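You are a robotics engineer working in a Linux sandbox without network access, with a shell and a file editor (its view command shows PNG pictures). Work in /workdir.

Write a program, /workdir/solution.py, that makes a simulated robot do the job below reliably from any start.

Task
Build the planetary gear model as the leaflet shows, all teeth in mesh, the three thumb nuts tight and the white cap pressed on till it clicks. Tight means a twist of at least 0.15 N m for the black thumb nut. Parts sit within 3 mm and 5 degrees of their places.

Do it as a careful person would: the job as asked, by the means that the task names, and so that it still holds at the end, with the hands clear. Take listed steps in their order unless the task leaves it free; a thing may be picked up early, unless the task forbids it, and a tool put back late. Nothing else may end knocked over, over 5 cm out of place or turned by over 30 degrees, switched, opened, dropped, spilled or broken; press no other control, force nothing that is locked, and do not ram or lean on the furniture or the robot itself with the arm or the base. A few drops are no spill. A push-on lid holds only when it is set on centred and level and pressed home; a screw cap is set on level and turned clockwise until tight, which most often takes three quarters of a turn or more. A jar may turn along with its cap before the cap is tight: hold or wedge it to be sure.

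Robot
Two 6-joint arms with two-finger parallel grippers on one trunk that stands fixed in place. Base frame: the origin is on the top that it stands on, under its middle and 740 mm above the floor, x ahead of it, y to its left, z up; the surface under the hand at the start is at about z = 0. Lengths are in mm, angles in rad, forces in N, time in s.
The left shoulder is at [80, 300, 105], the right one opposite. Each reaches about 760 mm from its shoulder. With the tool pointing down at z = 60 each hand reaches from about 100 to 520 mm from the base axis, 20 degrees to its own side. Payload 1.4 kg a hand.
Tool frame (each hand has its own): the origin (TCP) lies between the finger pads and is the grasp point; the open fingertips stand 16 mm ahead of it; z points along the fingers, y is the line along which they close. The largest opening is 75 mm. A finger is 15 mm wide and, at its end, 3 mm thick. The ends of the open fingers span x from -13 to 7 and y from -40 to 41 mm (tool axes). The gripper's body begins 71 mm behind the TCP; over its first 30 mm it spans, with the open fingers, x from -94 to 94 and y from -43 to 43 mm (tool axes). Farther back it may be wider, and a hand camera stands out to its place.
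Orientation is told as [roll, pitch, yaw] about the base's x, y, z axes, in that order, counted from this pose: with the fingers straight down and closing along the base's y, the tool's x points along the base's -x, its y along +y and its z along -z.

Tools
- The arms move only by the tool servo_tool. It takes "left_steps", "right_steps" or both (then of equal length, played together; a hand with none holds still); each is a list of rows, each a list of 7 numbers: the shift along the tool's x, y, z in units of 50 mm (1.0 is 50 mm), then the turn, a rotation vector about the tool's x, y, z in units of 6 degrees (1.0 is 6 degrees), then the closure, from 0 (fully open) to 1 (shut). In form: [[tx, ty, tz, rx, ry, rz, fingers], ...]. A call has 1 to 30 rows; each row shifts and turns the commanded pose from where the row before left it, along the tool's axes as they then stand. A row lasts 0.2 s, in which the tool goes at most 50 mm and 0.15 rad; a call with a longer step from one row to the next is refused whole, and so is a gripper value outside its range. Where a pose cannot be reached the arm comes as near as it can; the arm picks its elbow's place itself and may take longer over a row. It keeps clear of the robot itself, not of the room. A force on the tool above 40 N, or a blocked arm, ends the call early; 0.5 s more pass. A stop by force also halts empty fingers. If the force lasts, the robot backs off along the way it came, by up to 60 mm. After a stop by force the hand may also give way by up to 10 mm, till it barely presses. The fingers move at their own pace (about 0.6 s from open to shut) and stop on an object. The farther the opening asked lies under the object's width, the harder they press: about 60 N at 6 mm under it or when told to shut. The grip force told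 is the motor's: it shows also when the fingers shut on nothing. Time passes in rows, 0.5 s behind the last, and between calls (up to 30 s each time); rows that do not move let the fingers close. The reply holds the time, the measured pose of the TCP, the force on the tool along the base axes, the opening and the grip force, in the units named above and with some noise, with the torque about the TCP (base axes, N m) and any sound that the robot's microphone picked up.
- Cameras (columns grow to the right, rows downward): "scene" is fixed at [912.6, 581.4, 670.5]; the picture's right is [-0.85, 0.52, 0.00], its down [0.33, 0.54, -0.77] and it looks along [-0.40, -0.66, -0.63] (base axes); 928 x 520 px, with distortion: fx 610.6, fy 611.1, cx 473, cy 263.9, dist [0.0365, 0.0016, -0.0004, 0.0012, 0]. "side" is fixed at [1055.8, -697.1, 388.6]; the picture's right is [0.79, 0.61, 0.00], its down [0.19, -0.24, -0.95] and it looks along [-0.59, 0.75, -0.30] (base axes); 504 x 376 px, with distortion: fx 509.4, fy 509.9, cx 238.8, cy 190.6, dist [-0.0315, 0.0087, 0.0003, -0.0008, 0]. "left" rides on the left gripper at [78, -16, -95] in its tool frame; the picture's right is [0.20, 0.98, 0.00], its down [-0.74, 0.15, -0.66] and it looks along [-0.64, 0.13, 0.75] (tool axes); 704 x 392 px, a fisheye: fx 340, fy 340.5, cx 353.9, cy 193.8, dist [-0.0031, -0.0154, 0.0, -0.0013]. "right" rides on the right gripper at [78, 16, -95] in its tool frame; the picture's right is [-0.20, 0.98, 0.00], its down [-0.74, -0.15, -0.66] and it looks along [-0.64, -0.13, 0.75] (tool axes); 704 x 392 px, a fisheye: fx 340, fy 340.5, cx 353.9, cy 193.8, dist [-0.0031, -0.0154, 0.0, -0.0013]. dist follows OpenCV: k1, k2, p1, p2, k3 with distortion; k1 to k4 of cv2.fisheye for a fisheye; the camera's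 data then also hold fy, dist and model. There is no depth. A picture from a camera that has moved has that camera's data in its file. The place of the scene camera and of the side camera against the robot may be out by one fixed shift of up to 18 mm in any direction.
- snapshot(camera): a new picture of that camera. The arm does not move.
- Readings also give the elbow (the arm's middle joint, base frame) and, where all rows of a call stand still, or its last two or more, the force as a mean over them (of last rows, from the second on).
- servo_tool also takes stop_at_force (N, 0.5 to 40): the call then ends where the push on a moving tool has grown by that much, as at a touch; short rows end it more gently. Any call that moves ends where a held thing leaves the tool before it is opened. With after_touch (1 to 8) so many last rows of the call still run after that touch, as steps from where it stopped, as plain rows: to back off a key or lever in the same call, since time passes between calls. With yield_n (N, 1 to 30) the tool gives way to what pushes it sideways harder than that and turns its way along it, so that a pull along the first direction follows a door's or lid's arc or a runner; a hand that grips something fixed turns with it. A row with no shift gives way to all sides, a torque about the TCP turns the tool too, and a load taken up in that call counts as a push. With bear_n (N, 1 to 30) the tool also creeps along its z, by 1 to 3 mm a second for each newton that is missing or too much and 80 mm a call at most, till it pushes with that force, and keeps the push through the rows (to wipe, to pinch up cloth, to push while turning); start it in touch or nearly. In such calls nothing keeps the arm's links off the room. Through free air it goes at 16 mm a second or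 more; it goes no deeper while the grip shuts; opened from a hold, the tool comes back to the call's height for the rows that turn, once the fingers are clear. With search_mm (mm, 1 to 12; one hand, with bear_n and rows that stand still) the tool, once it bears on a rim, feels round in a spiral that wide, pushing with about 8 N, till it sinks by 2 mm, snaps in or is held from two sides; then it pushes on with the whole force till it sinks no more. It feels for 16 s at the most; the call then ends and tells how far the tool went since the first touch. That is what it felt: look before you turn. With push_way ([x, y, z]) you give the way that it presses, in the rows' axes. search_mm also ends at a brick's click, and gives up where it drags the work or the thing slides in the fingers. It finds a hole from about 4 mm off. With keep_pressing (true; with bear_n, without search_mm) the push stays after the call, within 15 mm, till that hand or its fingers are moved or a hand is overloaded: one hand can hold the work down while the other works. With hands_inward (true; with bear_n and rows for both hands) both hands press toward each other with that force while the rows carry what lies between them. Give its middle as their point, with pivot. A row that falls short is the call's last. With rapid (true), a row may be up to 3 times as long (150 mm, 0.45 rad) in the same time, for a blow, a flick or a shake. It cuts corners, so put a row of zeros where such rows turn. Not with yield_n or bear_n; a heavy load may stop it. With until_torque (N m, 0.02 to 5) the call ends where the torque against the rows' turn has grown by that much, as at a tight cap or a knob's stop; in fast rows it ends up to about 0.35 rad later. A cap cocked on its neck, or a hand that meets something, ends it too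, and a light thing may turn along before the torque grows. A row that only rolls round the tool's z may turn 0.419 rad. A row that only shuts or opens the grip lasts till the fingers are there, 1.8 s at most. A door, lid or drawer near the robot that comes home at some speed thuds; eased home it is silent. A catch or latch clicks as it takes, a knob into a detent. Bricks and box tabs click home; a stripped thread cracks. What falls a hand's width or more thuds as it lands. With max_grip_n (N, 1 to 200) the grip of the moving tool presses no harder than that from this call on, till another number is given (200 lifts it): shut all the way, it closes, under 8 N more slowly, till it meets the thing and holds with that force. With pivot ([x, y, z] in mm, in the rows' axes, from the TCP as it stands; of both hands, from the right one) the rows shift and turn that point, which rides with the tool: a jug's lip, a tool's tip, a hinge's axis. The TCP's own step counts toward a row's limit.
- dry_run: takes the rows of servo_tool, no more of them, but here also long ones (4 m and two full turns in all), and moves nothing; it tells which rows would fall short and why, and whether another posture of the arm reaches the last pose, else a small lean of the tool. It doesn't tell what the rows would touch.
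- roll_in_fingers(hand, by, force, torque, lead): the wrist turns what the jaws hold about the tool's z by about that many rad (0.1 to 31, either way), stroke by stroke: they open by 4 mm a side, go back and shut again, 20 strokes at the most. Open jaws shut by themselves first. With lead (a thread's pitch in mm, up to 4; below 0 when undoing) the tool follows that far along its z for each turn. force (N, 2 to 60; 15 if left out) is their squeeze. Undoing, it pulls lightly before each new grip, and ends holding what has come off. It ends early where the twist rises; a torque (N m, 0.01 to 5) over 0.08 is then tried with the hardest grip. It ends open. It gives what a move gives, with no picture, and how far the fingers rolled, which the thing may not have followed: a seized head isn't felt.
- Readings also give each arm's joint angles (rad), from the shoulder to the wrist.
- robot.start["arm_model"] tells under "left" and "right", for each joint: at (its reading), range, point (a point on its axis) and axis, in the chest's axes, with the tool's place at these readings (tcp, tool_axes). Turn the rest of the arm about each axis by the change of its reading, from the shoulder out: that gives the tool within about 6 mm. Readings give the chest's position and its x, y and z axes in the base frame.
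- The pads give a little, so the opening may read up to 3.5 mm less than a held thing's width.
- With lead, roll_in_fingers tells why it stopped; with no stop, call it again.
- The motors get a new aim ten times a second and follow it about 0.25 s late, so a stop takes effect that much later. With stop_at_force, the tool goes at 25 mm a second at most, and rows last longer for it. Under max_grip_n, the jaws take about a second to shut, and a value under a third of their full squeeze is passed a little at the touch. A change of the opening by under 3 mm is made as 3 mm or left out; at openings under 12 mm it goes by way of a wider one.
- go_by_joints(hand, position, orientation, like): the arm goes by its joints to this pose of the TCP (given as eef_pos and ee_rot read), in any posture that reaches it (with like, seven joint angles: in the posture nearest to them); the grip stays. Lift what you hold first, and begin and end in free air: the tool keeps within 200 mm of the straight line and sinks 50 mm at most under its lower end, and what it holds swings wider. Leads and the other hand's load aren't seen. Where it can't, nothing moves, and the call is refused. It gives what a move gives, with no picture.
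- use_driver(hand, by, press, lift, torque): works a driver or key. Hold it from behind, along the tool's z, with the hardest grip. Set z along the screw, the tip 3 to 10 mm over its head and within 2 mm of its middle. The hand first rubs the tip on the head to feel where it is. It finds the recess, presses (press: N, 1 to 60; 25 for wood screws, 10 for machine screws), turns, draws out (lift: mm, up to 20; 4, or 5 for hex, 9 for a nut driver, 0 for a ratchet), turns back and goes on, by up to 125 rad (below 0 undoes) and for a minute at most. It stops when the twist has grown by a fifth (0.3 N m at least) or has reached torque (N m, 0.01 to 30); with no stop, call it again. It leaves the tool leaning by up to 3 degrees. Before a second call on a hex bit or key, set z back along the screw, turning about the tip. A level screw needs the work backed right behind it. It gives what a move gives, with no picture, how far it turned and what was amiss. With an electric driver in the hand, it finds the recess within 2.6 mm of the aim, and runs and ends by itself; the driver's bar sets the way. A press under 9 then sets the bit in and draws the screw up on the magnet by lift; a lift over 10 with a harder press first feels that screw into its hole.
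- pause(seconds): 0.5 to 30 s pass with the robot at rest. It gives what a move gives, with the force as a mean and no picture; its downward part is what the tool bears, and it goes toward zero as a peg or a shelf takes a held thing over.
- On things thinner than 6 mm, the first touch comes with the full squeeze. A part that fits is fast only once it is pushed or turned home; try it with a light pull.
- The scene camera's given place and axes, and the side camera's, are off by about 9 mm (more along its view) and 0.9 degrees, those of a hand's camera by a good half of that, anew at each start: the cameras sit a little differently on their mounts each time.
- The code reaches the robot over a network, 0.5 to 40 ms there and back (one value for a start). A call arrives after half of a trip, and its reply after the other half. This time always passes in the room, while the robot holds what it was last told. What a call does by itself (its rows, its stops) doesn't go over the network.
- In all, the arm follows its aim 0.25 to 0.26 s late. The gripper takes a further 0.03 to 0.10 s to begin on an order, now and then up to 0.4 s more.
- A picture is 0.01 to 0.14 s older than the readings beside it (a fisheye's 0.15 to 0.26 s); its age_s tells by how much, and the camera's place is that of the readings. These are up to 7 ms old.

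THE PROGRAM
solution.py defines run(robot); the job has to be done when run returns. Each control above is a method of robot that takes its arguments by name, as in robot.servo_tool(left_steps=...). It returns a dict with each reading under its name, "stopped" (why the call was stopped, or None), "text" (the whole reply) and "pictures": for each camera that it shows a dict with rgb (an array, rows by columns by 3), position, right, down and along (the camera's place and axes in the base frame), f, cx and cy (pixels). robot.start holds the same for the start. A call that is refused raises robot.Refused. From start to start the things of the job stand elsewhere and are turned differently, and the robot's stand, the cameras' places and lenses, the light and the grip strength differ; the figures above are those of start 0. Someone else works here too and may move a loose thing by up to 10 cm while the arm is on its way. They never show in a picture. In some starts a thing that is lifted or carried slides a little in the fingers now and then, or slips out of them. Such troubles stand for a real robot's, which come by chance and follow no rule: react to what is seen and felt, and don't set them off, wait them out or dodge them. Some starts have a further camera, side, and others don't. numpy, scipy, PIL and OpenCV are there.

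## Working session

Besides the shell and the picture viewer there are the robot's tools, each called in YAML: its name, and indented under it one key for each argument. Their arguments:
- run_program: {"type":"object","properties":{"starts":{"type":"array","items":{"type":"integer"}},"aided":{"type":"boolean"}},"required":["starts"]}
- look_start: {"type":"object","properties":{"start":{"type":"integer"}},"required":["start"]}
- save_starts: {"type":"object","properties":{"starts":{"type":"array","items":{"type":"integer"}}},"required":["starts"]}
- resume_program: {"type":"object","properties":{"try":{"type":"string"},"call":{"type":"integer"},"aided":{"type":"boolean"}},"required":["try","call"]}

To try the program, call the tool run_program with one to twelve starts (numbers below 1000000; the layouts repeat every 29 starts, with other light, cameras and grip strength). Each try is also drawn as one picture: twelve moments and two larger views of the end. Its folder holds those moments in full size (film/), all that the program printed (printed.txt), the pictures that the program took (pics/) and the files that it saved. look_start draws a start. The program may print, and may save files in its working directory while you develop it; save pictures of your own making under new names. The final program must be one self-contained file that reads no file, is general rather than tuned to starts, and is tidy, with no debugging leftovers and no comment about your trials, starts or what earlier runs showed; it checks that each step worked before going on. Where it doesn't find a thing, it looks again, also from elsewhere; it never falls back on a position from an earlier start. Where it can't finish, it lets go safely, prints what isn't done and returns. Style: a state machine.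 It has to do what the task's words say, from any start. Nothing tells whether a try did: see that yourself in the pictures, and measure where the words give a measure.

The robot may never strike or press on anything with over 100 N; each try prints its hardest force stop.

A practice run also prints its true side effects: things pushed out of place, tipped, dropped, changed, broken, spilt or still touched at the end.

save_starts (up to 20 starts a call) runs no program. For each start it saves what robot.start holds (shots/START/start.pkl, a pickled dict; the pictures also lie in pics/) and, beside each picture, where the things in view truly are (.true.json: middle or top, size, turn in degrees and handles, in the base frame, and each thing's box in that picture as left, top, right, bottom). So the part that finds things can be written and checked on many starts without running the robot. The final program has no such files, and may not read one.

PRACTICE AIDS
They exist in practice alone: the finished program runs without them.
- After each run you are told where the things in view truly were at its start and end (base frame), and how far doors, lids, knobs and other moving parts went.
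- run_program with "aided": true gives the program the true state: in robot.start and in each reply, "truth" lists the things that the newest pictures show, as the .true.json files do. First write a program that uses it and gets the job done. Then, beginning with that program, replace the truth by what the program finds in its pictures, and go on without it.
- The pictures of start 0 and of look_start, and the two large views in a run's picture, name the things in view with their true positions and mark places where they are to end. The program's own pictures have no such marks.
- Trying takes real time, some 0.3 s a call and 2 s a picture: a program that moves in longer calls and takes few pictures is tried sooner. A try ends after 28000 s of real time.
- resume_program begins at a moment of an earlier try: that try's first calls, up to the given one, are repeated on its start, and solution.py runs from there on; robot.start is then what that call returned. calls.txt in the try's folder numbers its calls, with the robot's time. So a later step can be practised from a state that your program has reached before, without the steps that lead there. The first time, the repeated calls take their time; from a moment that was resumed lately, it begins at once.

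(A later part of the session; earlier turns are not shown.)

```bash
cd /workdir; cat src/c_vision.py
```

```text
# ---------------------------------------------------------------- pictures

class Fit:
    """A thing as found in a picture: pose, its covariance, and the share of its edges that were seen."""

    def __init__(self, pose, cover, support, count):
        self.pose, self.cover, self.support, self.count = pose, cover, support, count


class View:
    """A picture together with its lens and the camera's pose."""

    def __init__(self, picture, pose=None):
        self.rgb = np.asarray(picture["rgb"], np.float32)
        self.focal = np.array([picture["f"], picture.get("fy", picture["f"])])
        self.centre = np.array([picture["cx"], picture["cy"]])
        self.dist = list(picture.get("dist", [0] * 5))
        self.fisheye = picture.get("model") == "fisheye"
        axes = np.array([picture["right"], picture["down"], picture["along"]], float).T
        self.pose = frame(picture["position"], Rotation.from_matrix(axes).as_matrix()) if pose is None else pose
        self.clear = np.zeros(self.rgb.shape[:2], np.uint8)
        self.clear[3:-3, 3:-3] = 1
        if self.fisheye:
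            rows, columns = np.indices(self.clear.shape)
            self.clear[np.hypot(columns - self.centre[0], rows - self.centre[1]) > 342] = 0
        self._fields = {}
        self.scores = []

    def pixels(self, points):
        """Where points, given in the camera's frame, show."""
        k = self.dist
        if self.fisheye:
            aside = np.hypot(points[..., 0], points[..., 1]) + 1e-9
            angle = np.arctan2(aside, points[..., 2])
            bent = angle * np.polyval([k[3], k[2], k[1], k[0], 1], angle ** 2)
            return points[..., :2] * (bent / aside)[..., None] * self.focal + self.centre
        x, y = points[..., 0] / points[..., 2], points[..., 1] / points[..., 2]
        r2 = x * x + y * y
        gain = np.polyval([k[4], k[1], k[0], 1], r2)
        bent = [x * gain + 2 * k[2] * x * y + k[3] * (r2 + 2 * x * x),
                y * gain + 2 * k[3] * x * y + k[2] * (r2 + 2 * y * y)]
        return np.stack(bent, -1) * self.focal + self.centre

    def project(self, points):
        return self.pixels(carry(inv(self.pose), points))

    def sample(self, image, pixels, how=cv2.INTER_LINEAR):
        """The image's values at an array of pixels."""
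        flat = np.asarray(pixels, np.float32).reshape(-1, 2)
        block = np.resize(flat, (len(flat) // 256 + 1, 256, 2))
        values = cv2.remap(image, block, None, how, borderMode=cv2.BORDER_REPLICATE)
        values = values.reshape(-1, *image.shape[2:])[:len(flat)]
        return values.reshape(pixels.shape[:-1] + image.shape[2:])

    def in_sight(self, points, others=()):
        """Which points are in the picture and not behind the fingers or the given (shape, pose) pairs."""
        seen = self.sample(self.clear, self.project(points), cv2.INTER_NEAREST) > 0
        for shape, pose in others:
            back = inv(pose)
            seen &= ~shape.hides(carry(back, points), carry(back, self.pose[:3, 3]))
        return seen

    def blank_fingers(self, tool, opening):
        base = np.array([(-70, 0, -62), (-70, 24, -62), (7, 0, -62), (7, 28, -62)])
        mask = np.zeros_like(self.clear)
        for side in (1, -1):
            for part in (FINGER[:5], np.vstack([FINGER[[0, 1, 4, 5]], base])):
                corners = finger_points(part, side, opening)
                rims = np.linspace(corners[:, None], corners[None], 5).reshape(-1, 3)
                hull = cv2.convexHull(self.project(carry(tool, rims)).round().astype(np.int32))
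                cv2.fillConvexPoly(mask, hull, 1)
        self.clear[cv2.dilate(mask, np.ones((5, 5), np.uint8)) > 0] = 0

    def tint(self, colour):
        """For each pixel, how much it is of the colour."""
        smooth = cv2.GaussianBlur(self.rgb, (0, 0), 0.6)
        if colour == "white":
            return np.log(smooth.min(2) + 8)
        if colour == "black":
            return -np.log(smooth.max(2) + 8)
        hue, saturation, value = cv2.split(cv2.cvtColor(smooth, cv2.COLOR_RGB2HSV))
        return saturation * value / (value + 30) * np.exp(-(wrap(hue - colour, 360) / 18) ** 2)

    def scan(self, blob, middle, reach, pitch, apart):
        """Level poses within reach (along x and y) of the middle where the blob shows, the clearest first."""
        tint = self.tint(blob.colour)
        shifts = np.mgrid[-reach[0]:reach[0] + 1:pitch, -reach[1]:reach[1] + 1:pitch, 0:1].reshape(3, -1).T
        places = (middle + shifts)[self.in_sight(middle + shifts + blob.inside.mean(0))]
        if not len(places):
            return []
        scores = []
        for yaw in blob.yaws:
            inside, outside = (self.sample(tint, self.project(places[:, None] + points @ turned(yaw * UP).T))
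                               for points in (blob.inside, blob.outside))
            scores.append((np.quantile(inside, 0.3, 1) + inside.mean(1)
                           - np.quantile(outside, 0.7, 1) - outside.mean(1)) / 2)
        yaws, scores, found = np.argmax(scores, 0), np.max(scores, 0), []
        while scores.max() > blob.contrast and len(found) < 8:
            best = scores.argmax()
            found.append(upright(places[best], blob.yaws[yaws[best]]))
            self.scores.append(scores[best])
            scores[norm(places - places[best], axis=1) < apart] = -1
        return found

    def edge_field(self, blur):
        """The strength and direction of the picture's edges, as doubled angles."""
        if 0 not in self._fields:
            smooth = cv2.GaussianBlur(self.rgb, (0, 0), 0.8)
            gx, gy = cv2.Sobel(smooth, -1, 1, 0) / 8, cv2.Sobel(smooth, -1, 0, 1) / 8
            field = np.dstack([(gx * gx - gy * gy).sum(2), 2 * (gx * gy).sum(2)])
            size = norm(field, axis=2, keepdims=True) + 1e-6
            self._fields[0] = field / size * np.minimum(np.sqrt(size) / 12, 1) * self.clear[..., None]
        if blur not in self._fields:
            self._fields[blur] = cv2.GaussianBlur(self._fields[0], (0, 0), blur)
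        return self._fields[blur]

    def edges_of(self, shape, pose, others=(), marks=True):
        """The shape's edge points that this picture should show."""
        edges = shape.outline(carry(inv(pose), self.pose[:3, 3]), marks)
        return edges[self.in_sight(carry(pose, edges[:, :3]), [(shape, pose), *others])]

    def drawn(self, edges, pose):
        """Pixels and normals of edge points."""
        pixels = self.project(carry(pose, edges[:, :3]))
        along = self.project(carry(pose, edges[:, :3] + 0.1 * edges[:, 3:])) - pixels
        return pixels, along[:, ::-1] * (1, -1) / (norm(along, axis=1, keepdims=True) + 1e-9)

    def slopes(self, edges, pose):
        """How the pixels move with each of the six numbers of a small step of the pose."""
        pixels = self.project(carry(pose, edges[:, :3]))
        sizes = [0.01] * 3 + [1e-4] * 3
        return np.array([(self.project(carry(nudged(pose, step), edges[:, :3])) - pixels) / size
                         for size, step in zip(sizes, np.diag(sizes))])

    def match(self, pixels, normals, blur):
        """How well the picture's edges lie along the given ones."""
        doubled = np.c_[normals[:, 0] ** 2 - normals[:, 1] ** 2, 2 * normals[:, 0] * normals[:, 1]]
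        return (self.sample(self.edge_field(blur), pixels) * doubled.astype(np.float32)).sum((-1, -2))

    def nearest_edges(self, pixels, normals, reach):
        """Distance along each normal to the likeliest edge, and that edge's strength."""
        steps = np.arange(-reach - 1, reach + 1.01, 0.5)
        across = pixels[:, None] + steps[:, None] * normals[:, None]
        along = (normals[:, ::-1] * (-1, 1))[:, None]
        profile = sum(self.sample(self.rgb, across + k * along) for k in (-0.8, 0, 0.8)) / 3
        rise = norm(profile[:, 2:] - profile[:, :-2], axis=2)
        before, here, after = rise[:, :-2], rise[:, 1:-1], rise[:, 2:]
        score = np.sqrt(here) * (here > before) * (here >= after) * np.exp(-0.5 * (steps[2:-2] / reach) ** 2)
        best = np.arange(len(pixels)), score.argmax(1)
        bend = np.minimum(before[best] - 2 * here[best] + after[best], -1e-6)
        offset = np.clip(0.25 * (before[best] - after[best]) / bend, -0.5, 0.5)
        return steps[2:-2][best[1]] + offset, here[best] * (score[best] > 0)

    def search(self, edges, pose, cover, seed):
        """The pose within the covariance whose edges match the picture best, by narrowing random draws."""
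        rng = np.random.default_rng(seed)
        edges = rng.permutation(edges)[:250]
        start, prior, least = pose, inv(cover), cover * 1e-4
        for _ in range(9):
            pixels, normals = self.drawn(edges, pose)
            steps = rng.multivariate_normal(np.zeros(6), cover * 1.7, 1500)
            moves = np.tensordot(steps, self.slopes(edges, pose), 1)
            blur = float(np.clip(round(np.abs(moves).mean() / 2.5), 1, 5))
            total = steps + step_between(start, pose)
            score = self.match(pixels + moves, normals, blur) / len(edges)
            best = steps[np.argsort(0.002 * ((total @ prior) * total).sum(1) - score)[:40]]
            pose, cover = nudged(pose, best.mean(0)), np.cov(best.T) * 0.8 + least
        return pose

    def refine(self, shape, pose, start, cover, others, marks):
        """Pulls the edges on to the picture's, held back by what was known (start and its covariance)."""
        prior = inv(cover)
        for reach in (3, 2, 2):
            edges = self.edges_of(shape, pose, others, marks)
            if len(edges) < 12:
                return Fit(start, cover, 0, 0)
            pixels, normals = self.drawn(edges, pose)
            gaps, strength = self.nearest_edges(pixels, normals, reach)
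            rows = (self.slopes(edges, pose) * normals).sum(2).T
            step, gone = np.zeros(6), step_between(start, pose)
            for _ in range(5):
                weights = np.clip(strength / 12 - 0.25, 0, 1) / (1 + ((gaps - rows @ step) / 0.5) ** 2) / 0.7 ** 2
                known = rows.T @ (rows * weights[:, None]) + prior
                step = np.linalg.solve(known, rows.T @ (weights * gaps) - prior @ gone)
            pose = nudged(pose, step)
        support = np.mean((strength > 5) & (np.abs(gaps - rows @ step) < 0.9))
        return Fit(pose, inv(known), support, len(edges))

    def best_turn(self, shape, pose, others):
        """The pose turned about its axis till the shape's marks match."""
        def score(turn):
            edges = self.edges_of(shape, turn, others)
            return self.match(*self.drawn(edges, turn), 1.0) / len(edges) if len(edges) else -1

        period = 2 * np.pi / shape.fold
        angles = np.linspace(-period / 2, period / 2, max(16, round(period / (1.5 * DEG))), endpoint=False)
        return max((pose @ upright((0, 0, 0), angle) for angle in angles), key=score)

    def track(self, shape, pose, cover, others=(), turn_known=True, tries=2):
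        """Finds a thing near the pose where it is expected."""
        edges = self.edges_of(shape, pose, others, turn_known)
        if len(edges) < 12:
            return Fit(pose, cover, 0, 0)
        guesses = [pose] + [self.search(edges, pose, cover, seed) for seed in range(tries)]
        fit = max((self.refine(shape, guess, pose, cover, others, turn_known) for guess in guesses),
                  key=lambda found: found.support * np.sqrt(found.count))
        if turn_known or not shape.marks:
            return fit
        turn = inv(fit.pose) @ self.best_turn(shape, fit.pose, others)
        back = np.kron(np.eye(2), turn[:3, :3])
        cover = back.T @ cover @ back + spread(0, 0, 0, 2 * DEG)
        return self.refine(shape, fit.pose @ turn, pose @ turn, cover, others, True)
```

```bash
cd /workdir; cat src/d_arm.py
```

```text
# ---------------------------------------------------------------- one arm

JOINTS = [0, 1, 3, 4, 5, 6]                                      # the third of the seven readings is fixed
STIFFNESS = np.array([70.0, 70.0, 60.0, 20.0, 12.0, 12.0])       # N m / rad
DRAG = np.array([4.0, 20.0, 16.0, 22.0, 12.0, 12.0]) / 1000      # a moving joint trails its command by this
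SAG = np.array([0.0, 6.0, 7.0, 0.0, 0.0, 0.0]) / 1000            # the joint's weight pulls it this far
BREAKAWAY = np.array([8.0, 44.0, 32.0, 28.0, 25.0, 21.0]) / 1000  # the least one-row pulse that moves a joint
PULSE_GAIN = np.array([0.5, 0.9, 0.9, 0.55, 0.6, 0.55])          # motion for each rad of pulse beyond that
PLAY = np.array([3.0, 1.5, 1.5, 3.0, 3.0, 3.0]) / 1000           # what no calibration tells of a joint
STRETCHED = 0.62                                                  # below this the elbow is too straight to work with
FOLDED = np.array([0.0, -0.35, 1.45, 1.25, 1.57, 0.0])            # the hand drawn in, above the leaflet
PARKED, ACROSS = -0.9, 1.5                                        # the folded arm swung outwards or inwards
FINGERTIP = np.array([5.5, 0.0, 18.3])                            # the leaning fingers' lowest point
OPEN = 75.0


class Arm:
    """One arm, with what its camera has shown of where the hand truly is.

    errors holds the shift of the arm's base (3), the joints' offsets (6) and the step from the
    camera's nominal mount to its true one (6).
    """

    def __init__(self, robot, side):
        self.robot, self.side = robot, side
        model, chest = robot.start["arm_model"][side], np.array(robot.start["chest position"])
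        self.zero = np.array(model["at"])[JOINTS]
        self.limits = np.array(model["range"])[JOINTS]
        self.pivots = np.array(model["point"])[JOINTS] + chest
        self.spindles = np.array(model["axis"])[JOINTS]
        self.spindles /= norm(self.spindles, axis=1, keepdims=True)
        self.tip = frame(model["tcp"] + chest, Rotation.from_matrix(np.transpose(model["tool_axes"])).as_matrix())
        s = self.outwards = 1 if side == "left" else -1
        axes = [[0.2017 * s, -0.7392, -0.6426], [0.9794, 0.1527 * s, 0.1319 * s], [0, -0.656, 0.7548]]
        self.mount = frame((78, -16 * s, -95), Rotation.from_matrix(axes).as_matrix())
        self.errors = np.zeros(15)
        self.cover = np.diag(np.square([22, 22, 5] + [2.5 * DEG] * 6 + [6] * 3 + [0.6 * DEG] * 3))
        self.breakaway = np.array([BREAKAWAY, BREAKAWAY])
        self.read(robot.start)
        self.aim, self.closure = self.joints.copy(), 1 - min(self.opening / OPEN, 1)

    # -- kinematics

    def chain(self, joints):
        """The tool's pose by the nominal model, and its Jacobian."""
        pose, pivots, spindles = np.eye(4), [], []
        for pivot, spindle, angle in zip(self.pivots, self.spindles, joints - self.zero):
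            pivots.append(carry(pose, pivot))
            spindles.append(pose[:3, :3] @ spindle)
            axes = turned(spindle * angle)
            pose = pose @ frame(pivot - axes @ pivot, axes)
        pose = pose @ self.tip
        return pose, np.hstack([np.cross(spindles, pose[:3, 3] - pivots), spindles]).T

    def tool_at(self, joints, errors=None):
        errors = self.errors if errors is None else errors
        return frame(errors[:3]) @ self.chain(joints + errors[3:9])[0]

    def camera_at(self, joints, errors=None):
        errors = self.errors if errors is None else errors
        return self.tool_at(joints, errors) @ nudged(self.mount, errors[9:])

    @property
    def tool(self):
        return self.tool_at(self.joints)

    def miss(self, goal, joints):
        """Shift and turn from the tool to the goal, and the Jacobian there."""
        pose, jacobian = self.chain(joints + self.errors[3:9])
        return np.r_[goal[:3, 3] - pose[:3, 3] - self.errors[:3], turn_of(goal[:3, :3] @ pose[:3, :3].T)], jacobian

    def joints_for(self, goal, near=None):
        joints = np.array(self.aim if near is None else near)
        scale = np.array([1, 1, 1, 200, 200, 200])
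        for _ in range(50):
            miss, jacobian = self.miss(goal, joints)
            miss, jacobian = miss * scale, jacobian * scale[:, None]
            if norm(miss) < 1e-3:
                return self.limits.mean(1) + wrap(joints - self.limits.mean(1))
            step = np.linalg.solve(jacobian.T @ jacobian + 0.01 * np.eye(6), jacobian.T @ miss)
            joints += step * min(1, 0.3 / np.abs(step).max())
        raise Trouble(f"the {self.side} arm cannot reach {goal[:3, 3].round()}")

    def room(self, goal):
        """How far from its limit the tightest joint would be at this pose."""
        try:
            joints = self.joints_for(goal, self.zero)
        except Trouble:
            return -1.0
        return min((joints - self.limits[:, 0]).min(), (self.limits[:, 1] - joints).min(), joints[2] - STRETCHED)

    def eased(self, goal):
        """The pose, leaning outwards as much more as the arm needs to reach it."""
        across = self.bearing_to(goal[:3, 3]) + np.pi / 2
        for lean in np.arange(0, 40, 2) * DEG:
            pose = swung(goal, goal[:3, 3], polar(-lean, across))
            if self.room(pose) > 0.03:
                return pose
        raise Trouble(f"the {self.side} arm cannot reach {goal[:3, 3].round()}")

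    def bearing_to(self, place):
        way = place[:2] - self.pivots[0, :2] - self.errors[:2]
        return np.arctan2(way[1], way[0])

    # -- readings and commands

    def read(self, reply):
        rough = np.array(reply[f"{self.side}_joint angles"])[JOINTS]
        pose, jacobian = self.chain(rough)
        rows = jacobian[:3]
        gap = reply[f"{self.side}_eef_pos"] - pose[:3, 3]
        self.joints = rough + rows.T @ np.linalg.solve(rows @ rows.T + 200 ** 2 * np.eye(3), gap)
        self.opening = reply[f"{self.side}_gripper_width"]
        self.force = np.array(reply[f"{self.side}_force"])
        self.moment = np.array(reply[f"{self.side}_moment"])

    def play(self, path, opening=None, **options):
        """Commands the joint vectors of the path, a row each, with more rows where a step is too long."""
        if opening is not None:
            self.closure = float(np.clip(1 - opening / OPEN, 0, 1))
        longest = np.array([45, 0.135]) * (3 if options.get("rapid") else 1)
        rows, last = [], self.aim
        for joints in path:
            joints = np.clip(joints, self.limits[:, 0] + 0.003, self.limits[:, 1] - 0.003)
            step = step_between(self.chain(last)[0], self.chain(joints)[0])
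            pieces = int(max(norm(step[:3]) / longest[0], norm(step[3:]) / longest[1])) + 1
            poses = [self.chain(between)[0] for between in np.linspace(last, joints, pieces + 1)]
            for first, second, aim in zip(poses, poses[1:], np.linspace(last, joints, pieces + 1)[1:]):
                step = step_between(first, second)
                rows.append(([*step[:3] / 50, *step[3:] / (6 * DEG), self.closure], aim))
            last = joints
        for start in range(0, len(rows), 30):
            batch = rows[start:start + 30]
            reply = self.robot.servo_tool(**{f"{self.side}_steps": [[float(v) for v in row] for row, _ in batch]},
                                          **options)
            self.read(reply)
            self.aim = self.joints.copy() if reply["stopped"] else batch[-1][1]
            if reply["stopped"]:
                raise Trouble(f"the {self.side} arm was stopped: {reply['stopped']}")

    def wait(self, seconds=0.5):
        self.read(self.robot.pause(seconds=seconds))

    def path_to(self, goal, stride, start=None):
        """Joint vectors along the straight line from the tool to the goal."""
        joints = self.joints if start is None else start
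        pose = self.tool_at(joints)
        step = step_between(pose, goal)
        count = int(max(norm(step[:3]) / stride, norm(step[3:]) / (stride / 280))) + 1
        path = []
        for share in np.arange(1, count + 1) / count:
            joints = self.joints_for(nudged(pose, step * share), joints)
            path.append(joints)
        return path

    def lead(self, path):
        """The commands that make the joints keep to the path in spite of their friction."""
        ways = np.diff([self.joints] + list(path), axis=0)
        sense = np.clip((0.5 * ways + 0.1 * ways.sum(0)) / 0.002, -1, 1)
        return list(path + sense * DRAG - SAG)

    def move(self, *goals, stride=30, opening=None):
        """Goes through the goals in straight lines and lets the joints rest at the last."""
        path = []
        for goal in goals:
            path += self.path_to(goal, stride, path[-1] if path else None)
        commands = self.lead(path)
        self.play(commands + [commands[-1], path[-1] - SAG], opening)

    def travel(self, goal, height, opening=None):
        """Goes up to the height, across, and down to the goal."""
        corners = [raised(pose, height - pose[2, 3]) for pose in (self.tool, goal) if pose[2, 3] < height - 5]
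        self.move(*[self.eased(pose) for pose in corners + [goal]], opening=opening)

    def fold(self, swing):
        """Draws the arm in and swings it about its base."""
        self.play([np.r_[self.aim[0], FOLDED[1:]]] + [np.r_[swing, FOLDED[1:]]] * 2)

    def bend_for(self, joints, point, force):
        """How far the command must lie beyond the joints for the tool to press down at the point."""
        pose, jacobian = self.chain(joints + self.errors[3:9])
        lever = point - pose[:3, 3] - self.errors[:3]
        return jacobian.T @ np.r_[-UP, np.cross(lever, -UP)] * force / 1000 / STIFFNESS

    def press(self, goal, point, force, rows=6):
        """Presses straight down at the point, with the given force once the tool is at the goal."""
        joints = self.joints_for(goal, self.joints)
        command = joints - SAG + self.bend_for(joints, point, force)
        self.play(list(np.linspace(self.aim, command, rows + 1)[1:]) + [command] * 2)

    def relax(self):
        """Takes back the command to where the joints are."""
        for _ in range(2):
            self.play(list(np.linspace(self.aim, self.joints - SAG, 3)[1:]))

    def settle(self, goal, across=0.35, up=0.7, turn=0.7 * DEG, tries=10):
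        """Taps the joints, which stick, with short pulses till the tool is within the bounds."""
        scale = 1 / np.array([across, across, up, turn, turn, turn])
        for _ in range(tries):
            miss, jacobian = self.miss(goal, self.joints)
            miss, jacobian = miss * scale, jacobian * scale[:, None]
            if max(norm(miss[:2]), abs(miss[2]), np.abs(miss[3:]).max()) < 1:
                return True
            step = self.fewest_joints(miss, jacobian)
            side, moving = (step > 0).astype(int), step != 0
            rest = self.joints - SAG
            size = self.breakaway[side, range(6)] + np.minimum(0.8 * np.abs(step), 0.03) / PULSE_GAIN
            before = self.joints
            self.play([rest + np.sign(step) * size, rest + 0.5 * step], rapid=True)
            short = np.minimum(0.8 * np.abs(step), 0.03) - np.sign(step) * (self.joints - before)
            learnt = np.clip(0.7 * short / PULSE_GAIN, -0.008, 0.005) + 0.05 * BREAKAWAY * (short > 0.5 * np.abs(step))
            self.breakaway[side, range(6)] += learnt * moving
            self.breakaway = np.clip(self.breakaway, 0.4 * BREAKAWAY, 1.7 * BREAKAWAY + 0.004)
        return False

    @staticmethod
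    def fewest_joints(miss, jacobian):
        """A step that leaves little of the miss, sparing those joints that jump the most."""
        moving = np.ones(6, bool)

        def solved(which):
            step = np.zeros(6)
            step[which] = np.linalg.lstsq(jacobian[:, which], miss, rcond=None)[0]
            return step

        for joint in (2, 1, 3, 0, 4, 5):
            fewer = moving & (np.arange(6) != joint)
            if fewer.any() and np.abs(miss - jacobian @ solved(fewer)).max() < (0.8 if joint == 2 else 0.65):
                moving = fewer
        return solved(moving)

    def grip(self, opening, force=200):
        self.play([self.aim] * (6 if force < 200 else 2), opening, max_grip_n=force)

    # -- the hand's camera

    def look(self, blank=True):
        self.wait()
        picture = self.robot.snapshot(camera=self.side)["pictures"][self.side]
        view = View(picture, self.camera_at(self.joints))
        if blank:
            view.blank_fingers(self.tool, self.opening)
        return view

    def learn(self, effect, expected, fit, prior):
        """Corrects the errors by a fit that was made with the given prior covariance."""
        gain = self.cover @ effect.T @ inv(prior)
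        self.errors = self.errors + gain @ step_between(expected, fit.pose)
        self.cover = self.cover - gain @ (prior - fit.cover) @ gain.T

    def effect(self, pose, camera_at):
        """How a fixed thing seems to move with each of the errors."""
        camera = camera_at(self.errors)
        return np.array([step_between(pose, camera @ inv(camera_at(self.errors + step)) @ pose)
                         for step in np.eye(15) * 1e-4]).T / 1e-4

    def find_plate(self, view, plate, others=()):
        """Finds the plate, whose pose is the world's anchor, and learns the arm's errors from it."""
        effect = self.effect(plate, lambda errors: self.camera_at(self.joints, errors))
        play = effect[:, 3:9] * PLAY
        prior = effect @ self.cover @ effect.T + play @ play.T + spread(0.5, 0.5, 0.1 * DEG, 0.1 * DEG)
        fit = view.track(PLATE, plate, prior, others, tries=4 if prior[0, 0] > 25 else 1)
        if fit.support < 0.55 or fit.count < 50:
            return None
        self.learn(effect, plate, fit, prior)
        camera = self.camera_at(self.joints)
        fit.pose, view.pose = camera @ inv(view.pose) @ fit.pose, camera
        return fit

    def find_fingers(self):
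        """Learns how the camera sits on the hand from the outline of the open fingers."""
        view, tool = self.look(blank=False), self.tool
        effect = self.effect(tool, lambda errors: tool @ nudged(self.mount, errors[9:]))
        prior = effect @ self.cover @ effect.T + spread(0.1, 0.1, 0.3 * DEG, 0.3 * DEG)
        fit = view.track(OPEN_FINGERS, tool, prior, tries=4)
        if fit.support < 0.8:
            return False
        self.learn(effect, tool, fit, prior)
        return True
```

```bash
cd /workdir; cat src/e_parts.py src/f_builder.py
```

```text
# ---------------------------------------------------------------- the kit

BOARD = 9.0               # the kit board's thickness; it lies on the top that the robot stands on


class Part:
    """One kind of part.

    The fingers close on it at hold (in its own frame, their tips' lowest point), where it is width
    wide; radius and height bound it, and it lies rest above the board.
    """

    def __init__(self, name, shape, blob, radius, height, width, hold, squeeze=50, rest=0.0):
        self.name, self.shape, self.blob, self.radius, self.height = name, shape, blob, radius, height
        self.width, self.hold, self.squeeze, self.rest = width, np.array(hold, float), squeeze, rest


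CARRIER_BLOB = Blob(135, [ring_edge(12, 6)] + repeated([line_edge((-16, 0, 6), (-40, 0, 6), 4)], 3),
                    repeated([ring_edge(36, 3, arc=(-25 * DEG, 25 * DEG))], 3), 0.15, 3)
A_BEARING = Part("bearing", BEARING, Blob(2, [ring_edge(10, 8)], [ring_edge(21, 6)], 0.06), 14, 8, 28, (0, 0, -0.5))
THE_SUN = Part("sun gear", SUN, Blob(47, [ring_edge(16, 15)], [ring_edge(42, 8)], 0.2), 25.5, 60, 50.5, (0, 0, 3))
A_PLANET = Part("planet gear", PLANET, Blob(198, [ring_edge(16, 15)], [ring_edge(38, 8)], 0.1), 25.5, 17, 50.5,
                (0, 0, 3))
THE_RING = Part("ring gear", RING, Blob(354, [ring_edge(73, 15)], [ring_edge(40, 8), ring_edge(102, 8)], 0.2),
                78, 19, 13, (0, 71.5, 3))
THE_CARRIER = Part("carrier", CARRIER, CARRIER_BLOB, 54, 6, 13, (-27, 0, -1), rest=8)
A_NUT = Part("thumb nut", NUT, Blob("black", [ring_edge(7, 10)], [ring_edge(25, 7)], 0.25), 12, 14, 24, (0, 0, 3))
THE_WHEEL = Part("hand wheel", WHEEL, Blob(22, [ring_edge(22, 9)], [ring_edge(42, 6)], 0.2), 27, 14, 54, (0, 0, 3))
THE_CAP = Part("white cap", CAP, Blob("white", [ring_edge(6, 9)], [ring_edge(22, 7)], 0.4), 10, 14, 20, (0, 0, 3), 35)
PARTS = [A_BEARING, THE_SUN, A_PLANET, THE_RING, THE_CARRIER, A_NUT, THE_WHEEL, THE_CAP]


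class Job:
    """One part to be fitted on the plate, at the slot (x, y), till its underside is at the height seat.

    It is threaded over a pin's top at the height tip and begins to fit closely at the height mouth.
    The hand's heading at the slot is free, or one of headings (in the plate's frame).
    """

    def __init__(self, part, slot, tip, mouth, seat, push=0.0, headings=None):
        self.part, self.slot, self.push, self.headings = part, np.array(slot), push, headings
        self.tip, self.mouth, self.seat = tip, mouth, seat
        self.failures = 0

    def at(self, height, yaw=0.0):
        return upright((*self.slot, height), yaw)


def leaflet_steps():
    """The leaflet's steps; the jobs within one step may be done in any order."""
    centre, sun_top, hex_top = (0, 0), SEAT + 60, SEAT + 50
    return [
        [Job(A_BEARING, centre, None, CENTRE_TOP, SEAT, 30)]
        + [Job(A_BEARING, at, STUD_TOP, SHOULDER, SEAT, 30) for at in STUDS],
        [Job(THE_SUN, centre, CENTRE_TOP, SEAT + 8, SEAT, 30)],
        [Job(A_PLANET, at, STUD_TOP, SEAT + 17, SEAT, 30, np.arctan2(at[1], at[0]) + np.r_[-30:31:6, 150:211:6] * DEG)
         for at in (STUDS[1], STUDS[2], STUDS[0])],
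        [Job(THE_RING, centre, None, SEAT + 17, 0, 10, np.arange(30, 360, 120) * DEG)],
        [Job(THE_CARRIER, centre, sun_top, hex_top, SHOULDER, 10, np.arange(0, 360, 120) * DEG)],
        [Job(A_NUT, at, None, STUD_TOP, SHOULDER + 6) for at in (STUDS[0], STUDS[2], STUDS[1])],
        [Job(THE_WHEEL, centre, sun_top, hex_top, hex_top - 14, 10)],
        [Job(THE_CAP, centre, None, sun_top, hex_top, 30)],
    ]


# ---------------------------------------------------------------- the work, as a state machine

TRAVEL = 110.0            # at this height of the TCP, what the fingers hold clears everything on the board
ASIDE = 130.0             # how far the leaflet is slid out of the working arm's way
SLOPE = (LEAFLET_TOP - LEAFLET_FOOT) / norm(LEAFLET_TOP - LEAFLET_FOOT)


def hand_pose(place, heading, lean):
    return frame(place, hand_axes(heading * DEG, lean * DEG))


def heading_of(tool):
    return np.arctan2(-tool[0, 1], tool[1, 1])


def grasp_pose(part, middle, heading, lean):
    """The tool's pose for holding the part whose underside's middle is given."""
    axes = hand_axes(heading, lean)
    return frame(carry(upright(middle, heading), part.hold - (3, 0, 0)) - axes @ FINGERTIP, axes)


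def on_level(pose, eye, height):
    """The upright pose at the given height that lies on the line of sight to the pose."""
    way = pose[:3, 3] - eye
    return upright(eye + way * (height - eye[2]) / way[2], yaw_of(pose))


class Builder:
    """Each state is a method that returns the next state."""

    def __init__(self, robot):
        self.robot = robot
        self.arms = [Arm(robot, "right"), Arm(robot, "left")]
        self.arm = None
        self.steps = leaflet_steps()
        self.built = []           # (part, pose on the plate)
        self.loose = []           # (part, pose) of what waits on the board
        self.plate = self.scene_camera = self.leaflet = self.leaflet_home = None
        self.job = self.spot = self.lean = self.held = self.yaw = self.base = None

    # -- the fixed camera

    def scene(self):
        return View(self.robot.snapshot(camera="scene")["pictures"]["scene"], self.scene_camera)

    def standing(self):
        return [(part.shape, self.plate @ pose) for part, pose in self.built]

    def survey(self):
        """Finds the plate, which from then on is the anchor for all cameras and both arms."""
        view = self.scene()
        spots = view.scan(PLATE_BLOB, np.array([450, 0, BOARD + PLATE_TOP]), (200, 320), 8, 100)
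        fits = [view.track(PLATE, spot @ upright((0, 0, 0), turn), spread(6, 8, DEG, 5 * DEG))
                for spot in spots[:2] for turn in np.arange(4) * np.pi / 2]
        if not fits or max(fit.support for fit in fits) < 0.7:
            raise Trouble("the plate is not in the scene picture")
        seen = max(fits, key=lambda fit: fit.support).pose
        self.plate = on_level(seen, view.pose[:3, 3], BOARD + PLATE_TOP)
        self.scene_camera = self.plate @ inv(seen) @ view.pose
        return self.calibrate

    def calibrate(self):
        """Shows each hand's camera its own fingers and then the plate from several sides."""
        for arm in self.arms:
            s = arm.outwards
            arm.move(hand_pose((330, s * 400, 130), s * 20, 0), hand_pose((250, s * 450, 80), s * 38, -5))
            if not (arm.find_fingers() or arm.find_fingers()):
                raise Trouble(f"the {arm.side} camera does not show the fingers")
            arm.move(hand_pose((330, s * 400, 140), s * 20, 10))
            for x, y, z, heading, lean in ((420, 220, 110, 60, 28), (470, 190, 105, 85, 33), (380, 180, 120, 45, 23)):
                arm.move(hand_pose((x, s * y, z), -s * heading, lean))
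                arm.find_plate(arm.look(), self.plate)
            arm.move(hand_pose((400, s * 300, 140), 0, 15))
            arm.fold(PARKED)
        self.leaflet = self.leaflet_home = self.find_leaflet(self.scene())
        return self.take_stock

    def find_leaflet(self, view, near=None):
        guesses = [near] if near is not None else view.scan(LEAFLET_BLOB, np.array([280, 0, 0]), (96, 240), 8, 60)[:3]
        fits = [view.track(LEAFLET, guess, spread(10, 4, 0.7 * DEG, 3 * DEG), tries=3) for guess in guesses]
        if not fits or max(fit.support for fit in fits) < 0.6:
            if near is None:
                raise Trouble("the leaflet is not in the scene picture")
            return self.find_leaflet(view)
        return on_level(max(fits, key=lambda fit: fit.support).pose, view.pose[:3, 3], 0)

    def is_free(self, part, pose, others):
        """Whether the part could lie there, beside the plate and the other (part, pose) pairs."""
        return (np.abs(carry(inv(self.plate), pose[:3, 3])[:2]).max() > 88 + part.radius
                and all(norm(pose[:2, 3] - place[:2, 3]) > part.radius + other.radius - 8 for other, place in others))

    def take_stock(self):
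        """Notes where the parts that are still wanted lie."""
        view, self.loose = self.scene(), []
        for part in sorted(PARTS, key=lambda part: -part.radius):
            wanted = sum(job.part is part for step in self.steps for job in step)
            middle = np.r_[self.plate[:2, 3] + (25, 0), BOARD + part.rest]
            spots = view.scan(part.blob, middle, (175, 480), 3 if part.radius < 20 else 5, 2 * part.radius)
            self.loose += [(part, spot) for spot in spots if self.is_free(part, spot, self.loose)][:wanted]
        return self.choose_job

    # -- the leaflet's stand, which is in the way of either arm

    def slide_leaflet(self, arm, goal):
        """Pinches the leaflet's top edge and slides its stand along the board to the goal."""
        s = arm.outwards
        arm.fold(ACROSS)
        self.leaflet = self.find_leaflet(self.scene(), self.leaflet)
        along = s * 40 + min(0, s * (self.leaflet[1, 3] - goal[1, 3])) * s - self.leaflet[1, 3]
        pinch = frame(LEAFLET_TOP - 10 * SLOPE + (0, np.clip(along, -150, 150), 0),
                      turned([0, np.arctan2(SLOPE[0], SLOPE[2]), 0]) @ hand_axes(-s * 90 * DEG, 35 * DEG))
        arm.move(self.leaflet @ frame(65 * SLOPE) @ pinch)
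        arm.move(self.leaflet @ pinch, stride=15)
        arm.settle(self.leaflet @ pinch, 3, 3, 2 * DEG, 4)
        arm.grip(0, 40)
        if arm.opening > 1.2:
            self.leaflet = self.find_leaflet(self.scene(), self.leaflet)
            pinch = inv(self.leaflet) @ arm.tool
            ahead = frame((0, self.leaflet[1, 3] - goal[1, 3], 0)) @ goal
            arm.move(raised(ahead @ pinch, 4), raised(goal @ pinch, 4), goal @ pinch, stride=10)
            self.leaflet = goal
        arm.grip(OPEN)
        arm.move(frame(65 * SLOPE) @ arm.tool, stride=15)
        arm.play([np.r_[ACROSS, FOLDED[1:]]])
        arm.fold(0)
        self.leaflet = self.find_leaflet(self.scene(), self.leaflet)

    def bring_leaflet(self, arm, y):
        goal = upright((self.leaflet_home[0, 3] + 12, y, 0), yaw_of(self.leaflet_home))
        for _ in range(3):
            if norm(self.leaflet[:2, 3] - goal[:2, 3]) > 22:
                self.slide_leaflet(arm, goal)
        if norm(self.leaflet[:2, 3] - goal[:2, 3]) > 30:
            raise Trouble("the leaflet's stand does not slide")

    def withdraw(self, swing):
        """Takes the working arm up and away from the board."""
        arm = self.arm
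        arm.travel(hand_pose((400, arm.outwards * 300, 150), 0, 15), TRAVEL + 15, OPEN)
        arm.fold(swing)

    def change_arms(self):
        """Parks one arm and makes room for the other, which then learns its errors close to the plate."""
        if self.arm:
            self.withdraw(PARKED)
        arm = self.arm = self.arm_for(self.spot)
        s = arm.outwards
        self.bring_leaflet(arm, -s * ASIDE)
        arm.fold(0)
        arm.play([arm.joints_for(hand_pose((400, s * 300, 150), 0, 15))])
        if not self.built or arm.cover[0, 0] > 9:
            for x, y, z, heading, lean in ((0, 0, 115, 35, 30), (30, 45, 110, -10, 30), (-10, 0, 110, 70, 33)):
                arm.move(arm.eased(hand_pose((*self.plate[:2, 3] + (x, s * y), z), -s * heading, lean)))
                arm.find_plate(arm.look(), self.plate, self.standing())
        return self.find_part

    # -- choosing, finding and taking a part

    def arm_for(self, spot):
        return self.arms[int(spot[1, 3] > self.plate[1, 3])]

    def choose_job(self):
        self.steps = [step for step in self.steps if step]
        if not self.steps:
            return self.tidy_up
        part = self.steps[0][0].part
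        spots = [spot for other, spot in self.loose if other is part]
        if not spots:
            raise Trouble(f"no {part.name} is to be seen")
        self.spot = min(spots, key=lambda spot: (self.arm_for(spot) is not (self.arm or self.arms[0]),
                                                 norm(spot[:2, 3] - self.plate[:2, 3])))
        self.loose = [(other, spot) for other, spot in self.loose if spot is not self.spot]
        arm = self.arm_for(self.spot)
        self.job = self.steps[0][0]
        if part is A_BEARING:
            self.job = min(self.steps[0], key=lambda job: norm(carry(self.plate, (*job.slot, 0)) - arm.pivots[0]))
        return self.find_part if arm is self.arm else self.change_arms

    def slot_heading(self):
        """The hand's heading at the slot: of those that the job allows, the nearest to the arm's own."""
        bearing = self.arm.bearing_to(carry(self.plate, (*self.job.slot, 0)))
        if self.job.headings is None:
            return bearing
        turns = wrap(self.job.headings + yaw_of(self.plate) - bearing)
        return bearing + turns[np.abs(turns).argmin()]

    def pick_heading(self):
        bearing = self.arm.bearing_to(self.spot[:3, 3])
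        if self.job.part is THE_CARRIER:
            return bearing + wrap(yaw_of(self.spot) - bearing, 120 * DEG)
        return bearing

    def least_lean(self):
        """The least lean of the fingers at which the arm has room both at the part and at its slot."""
        job, heading = self.job, self.slot_heading()
        swing = {A_NUT: 30, THE_WHEEL: 30, A_PLANET: 9}.get(job.part, 4) * DEG
        top = carry(self.plate, (*job.slot, (job.tip or job.mouth) + 4))
        poses = [(self.spot[:3, 3] + 10 * UP, self.pick_heading()), (top, heading - swing), (top, heading + swing)]
        for lean in np.arange(20, 45) * DEG:
            if all(self.arm.room(grasp_pose(job.part, place, way, lean)) > 0.14 for place, way in poses):
                return lean
        raise Trouble(f"the {job.part.name} is out of the {self.arm.side} arm's reach")

    def grasp_at(self, height):
        return raised(grasp_pose(self.job.part, self.spot[:3, 3], self.pick_heading(), self.lean), height)

    def find_part(self):
        """Looks for the part from above the place where it was last seen."""
        arm, part = self.arm, self.job.part
        self.lean = self.least_lean()
        arm.travel(self.grasp_at(50), TRAVEL, OPEN)
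        view = arm.look()
        spots = view.scan(part.blob, np.r_[self.spot[:2, 3], BOARD + part.rest], (129, 129), 3, 2 * part.radius)
        for spot in sorted(spots, key=lambda spot: norm(spot[:3, 3] - self.spot[:3, 3])):
            fit = view.track(part.shape, spot, spread(4, 3, 0.4 * DEG, 5 * DEG), turn_known=part is THE_CARRIER)
            if fit.support > 0.5 and self.is_free(part, fit.pose, []):
                moved = norm(fit.pose[:2, 3] - self.spot[:2, 3])
                self.spot = upright(fit.pose[:3, 3], yaw_of(fit.pose))
                return self.take_part if moved < 20 else self.find_part
        raise Trouble(f"the {part.name} is not where it was")

    def take_part(self):
        arm, part = self.arm, self.job.part
        arm.move(self.grasp_at(14), stride=10, opening=min(OPEN, part.width + 22))
        fit = arm.look().track(part.shape, self.spot, spread(2, 2, 0.4 * DEG, 2 * DEG))
        if fit.support < 0.5:
            return self.find_part
        self.spot = upright(fit.pose[:3, 3], yaw_of(fit.pose))
        arm.settle(self.grasp_at(12), 1.2, 4, 1.5 * DEG, 4)
        arm.move(self.grasp_at(0), stride=4)
        if part.hold[2] > 0 or part.rest:
            arm.settle(self.grasp_at(0), 1.5, 1, 1.5 * DEG, 3)
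        self.held = inv(arm.tool) @ self.spot
        arm.grip(0, part.squeeze)
        arm.move(raised(arm.tool, 12), stride=6)
        self.see_held(arm.look(), 2.5)
        return self.carry_part

    def see_held(self, view, doubt):
        """Measures how the part sits in the fingers."""
        arm, part = self.arm, self.job.part
        if abs(arm.opening + 1 - part.width) < 4:
            for size in (doubt, 3 * doubt):
                fit = view.track(part.shape, arm.tool @ self.held, spread(size, size, size * DEG, 2 * size * DEG),
                                 [(PLATE, self.plate)] + self.standing())
                if fit.support > 0.5:
                    self.held = inv(arm.tool) @ fit.pose
                    return
        raise Trouble(f"the {part.name} is not in the fingers")

    # -- fitting it

    def tool_for(self, height):
        """The tool's pose that has the held part at this height above its slot."""
        return self.base @ self.job.at(height, self.yaw) @ inv(self.held)

    def offset(self):
        """Where the held part is: off the slot's axis (x, y) and above the plate (z)."""
        return carry(inv(self.base), (self.arm.tool @ self.held)[:3, 3]) - (*self.job.slot, 0)

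    def sight(self):
        """Measures the plate and the held part in one picture."""
        arm, view = self.arm, self.arm.look()
        fit = arm.find_plate(view, self.plate, self.standing() + [(self.job.part.shape, arm.tool @ self.held)])
        if fit is None:
            raise Trouble("the plate does not show in the hand's picture")
        self.base = fit.pose
        self.see_held(view, 1)
        return view

    def free_yaw(self):
        """The part's turn on the plate when the hand has its heading at the slot."""
        tool = self.base @ inv(self.held)
        return wrap(self.slot_heading() - heading_of(tool))

    def carry_part(self):
        job = self.job
        self.base = self.plate
        self.yaw = self.free_yaw()
        self.arm.travel(self.tool_for(max(job.tip or 0, job.mouth, STUD_TOP) + 12), TRAVEL)
        view = self.sight()
        self.yaw = self.meshing_yaw(view, self.free_yaw())
        return self.thread_part

    def gear_yaw(self, view, index):
        """Measures the turn of a gear that is on the plate."""
        part, pose = self.built[index]
        others = [(PLATE, self.base), (self.job.part.shape, self.arm.tool @ self.held)]
        others += [(other.shape, self.base @ place) for other, place in self.built if place is not pose]
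        fit = view.track(part.shape, self.base @ pose, spread(0.4, 0.4, 0.3 * DEG, DEG), others, False, 0)
        return yaw_of(inv(self.base) @ fit.pose)

    def meshing_yaw(self, view, yaw):
        """The turn nearest to the given one at which the held part fits those on the plate."""
        part, kinds = self.job.part, [part for part, _ in self.built]
        if part is A_PLANET and THE_SUN in kinds:
            return yaw + wrap(-self.gear_yaw(view, kinds.index(THE_SUN)) - yaw, 24 * DEG)
        if part is THE_RING:
            phases = [np.exp(15j * self.gear_yaw(view, k)) for k, kind in enumerate(kinds) if kind is A_PLANET]
            return yaw + wrap(np.angle(sum(phases)) / 45 + 4 * DEG - yaw, 8 * DEG)
        if part is THE_CARRIER:
            return yaw + wrap(-yaw, 120 * DEG)
        if part is THE_WHEEL:
            return yaw + wrap(self.gear_yaw(view, kinds.index(THE_SUN)) - yaw, 60 * DEG)
        return yaw

    def thread_part(self):
        """Lowers the part over the pin's tip, where it has play, to just above the close fit."""
        arm, job = self.arm, self.job
        if job.tip:
            arm.move(self.tool_for(job.tip + 4), stride=5)
            arm.settle(self.tool_for(job.tip + 4), 1.2, 2.5, 1.2 * DEG, 5)
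        arm.move(self.tool_for(job.mouth + 3), stride=4)
        self.sight()
        return self.line_up

    def line_up(self):
        arm, job = self.arm, self.job
        for _ in range(5):
            arm.settle(self.tool_for(job.mouth + 1.8), 0.35, 0.9)
            self.sight()
            if norm(self.offset()[:2]) < 0.55 and self.offset()[2] < job.mouth + 3.2:
                break
        return self.push_home

    def push_home(self):
        arm, job = self.arm, self.job
        arm.move(self.tool_for(job.mouth - 3), self.tool_for(job.seat), stride=2.5)
        self.sight()
        for force in (8, 15, 22, 29):
            if force <= job.push + 1:
                arm.press(self.tool_for(job.seat), carry(self.base, (*job.slot, job.seat)), force)
                self.sight()
        arm.relax()
        self.sight()
        return self.screw_nut if job.part is A_NUT else self.let_go

    def screw_nut(self):
        return self.let_go

    def let_go(self):
        arm, job = self.arm, self.job
        pose = arm.tool @ self.held
        arm.grip(job.part.width + 10)
        arm.move(arm.eased(raised(arm.tool, 25)), stride=6)
        view = arm.look()
        fit = arm.find_plate(view, self.plate, self.standing() + [(job.part.shape, pose)])
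        self.base = fit.pose if fit else self.base
        fit = view.track(job.part.shape, pose, spread(1, 2, DEG, 3 * DEG), [(PLATE, self.base)] + self.standing())
        self.built.append((job.part, inv(self.base) @ fit.pose))
        self.steps[0].remove(job)
        return self.choose_job

    # -- the end

    def tidy_up(self):
        """Puts the leaflet back and takes the hands away."""
        self.withdraw(0)
        self.bring_leaflet(self.arm, self.leaflet_home[1, 3])
        self.arm.fold(PARKED)
```

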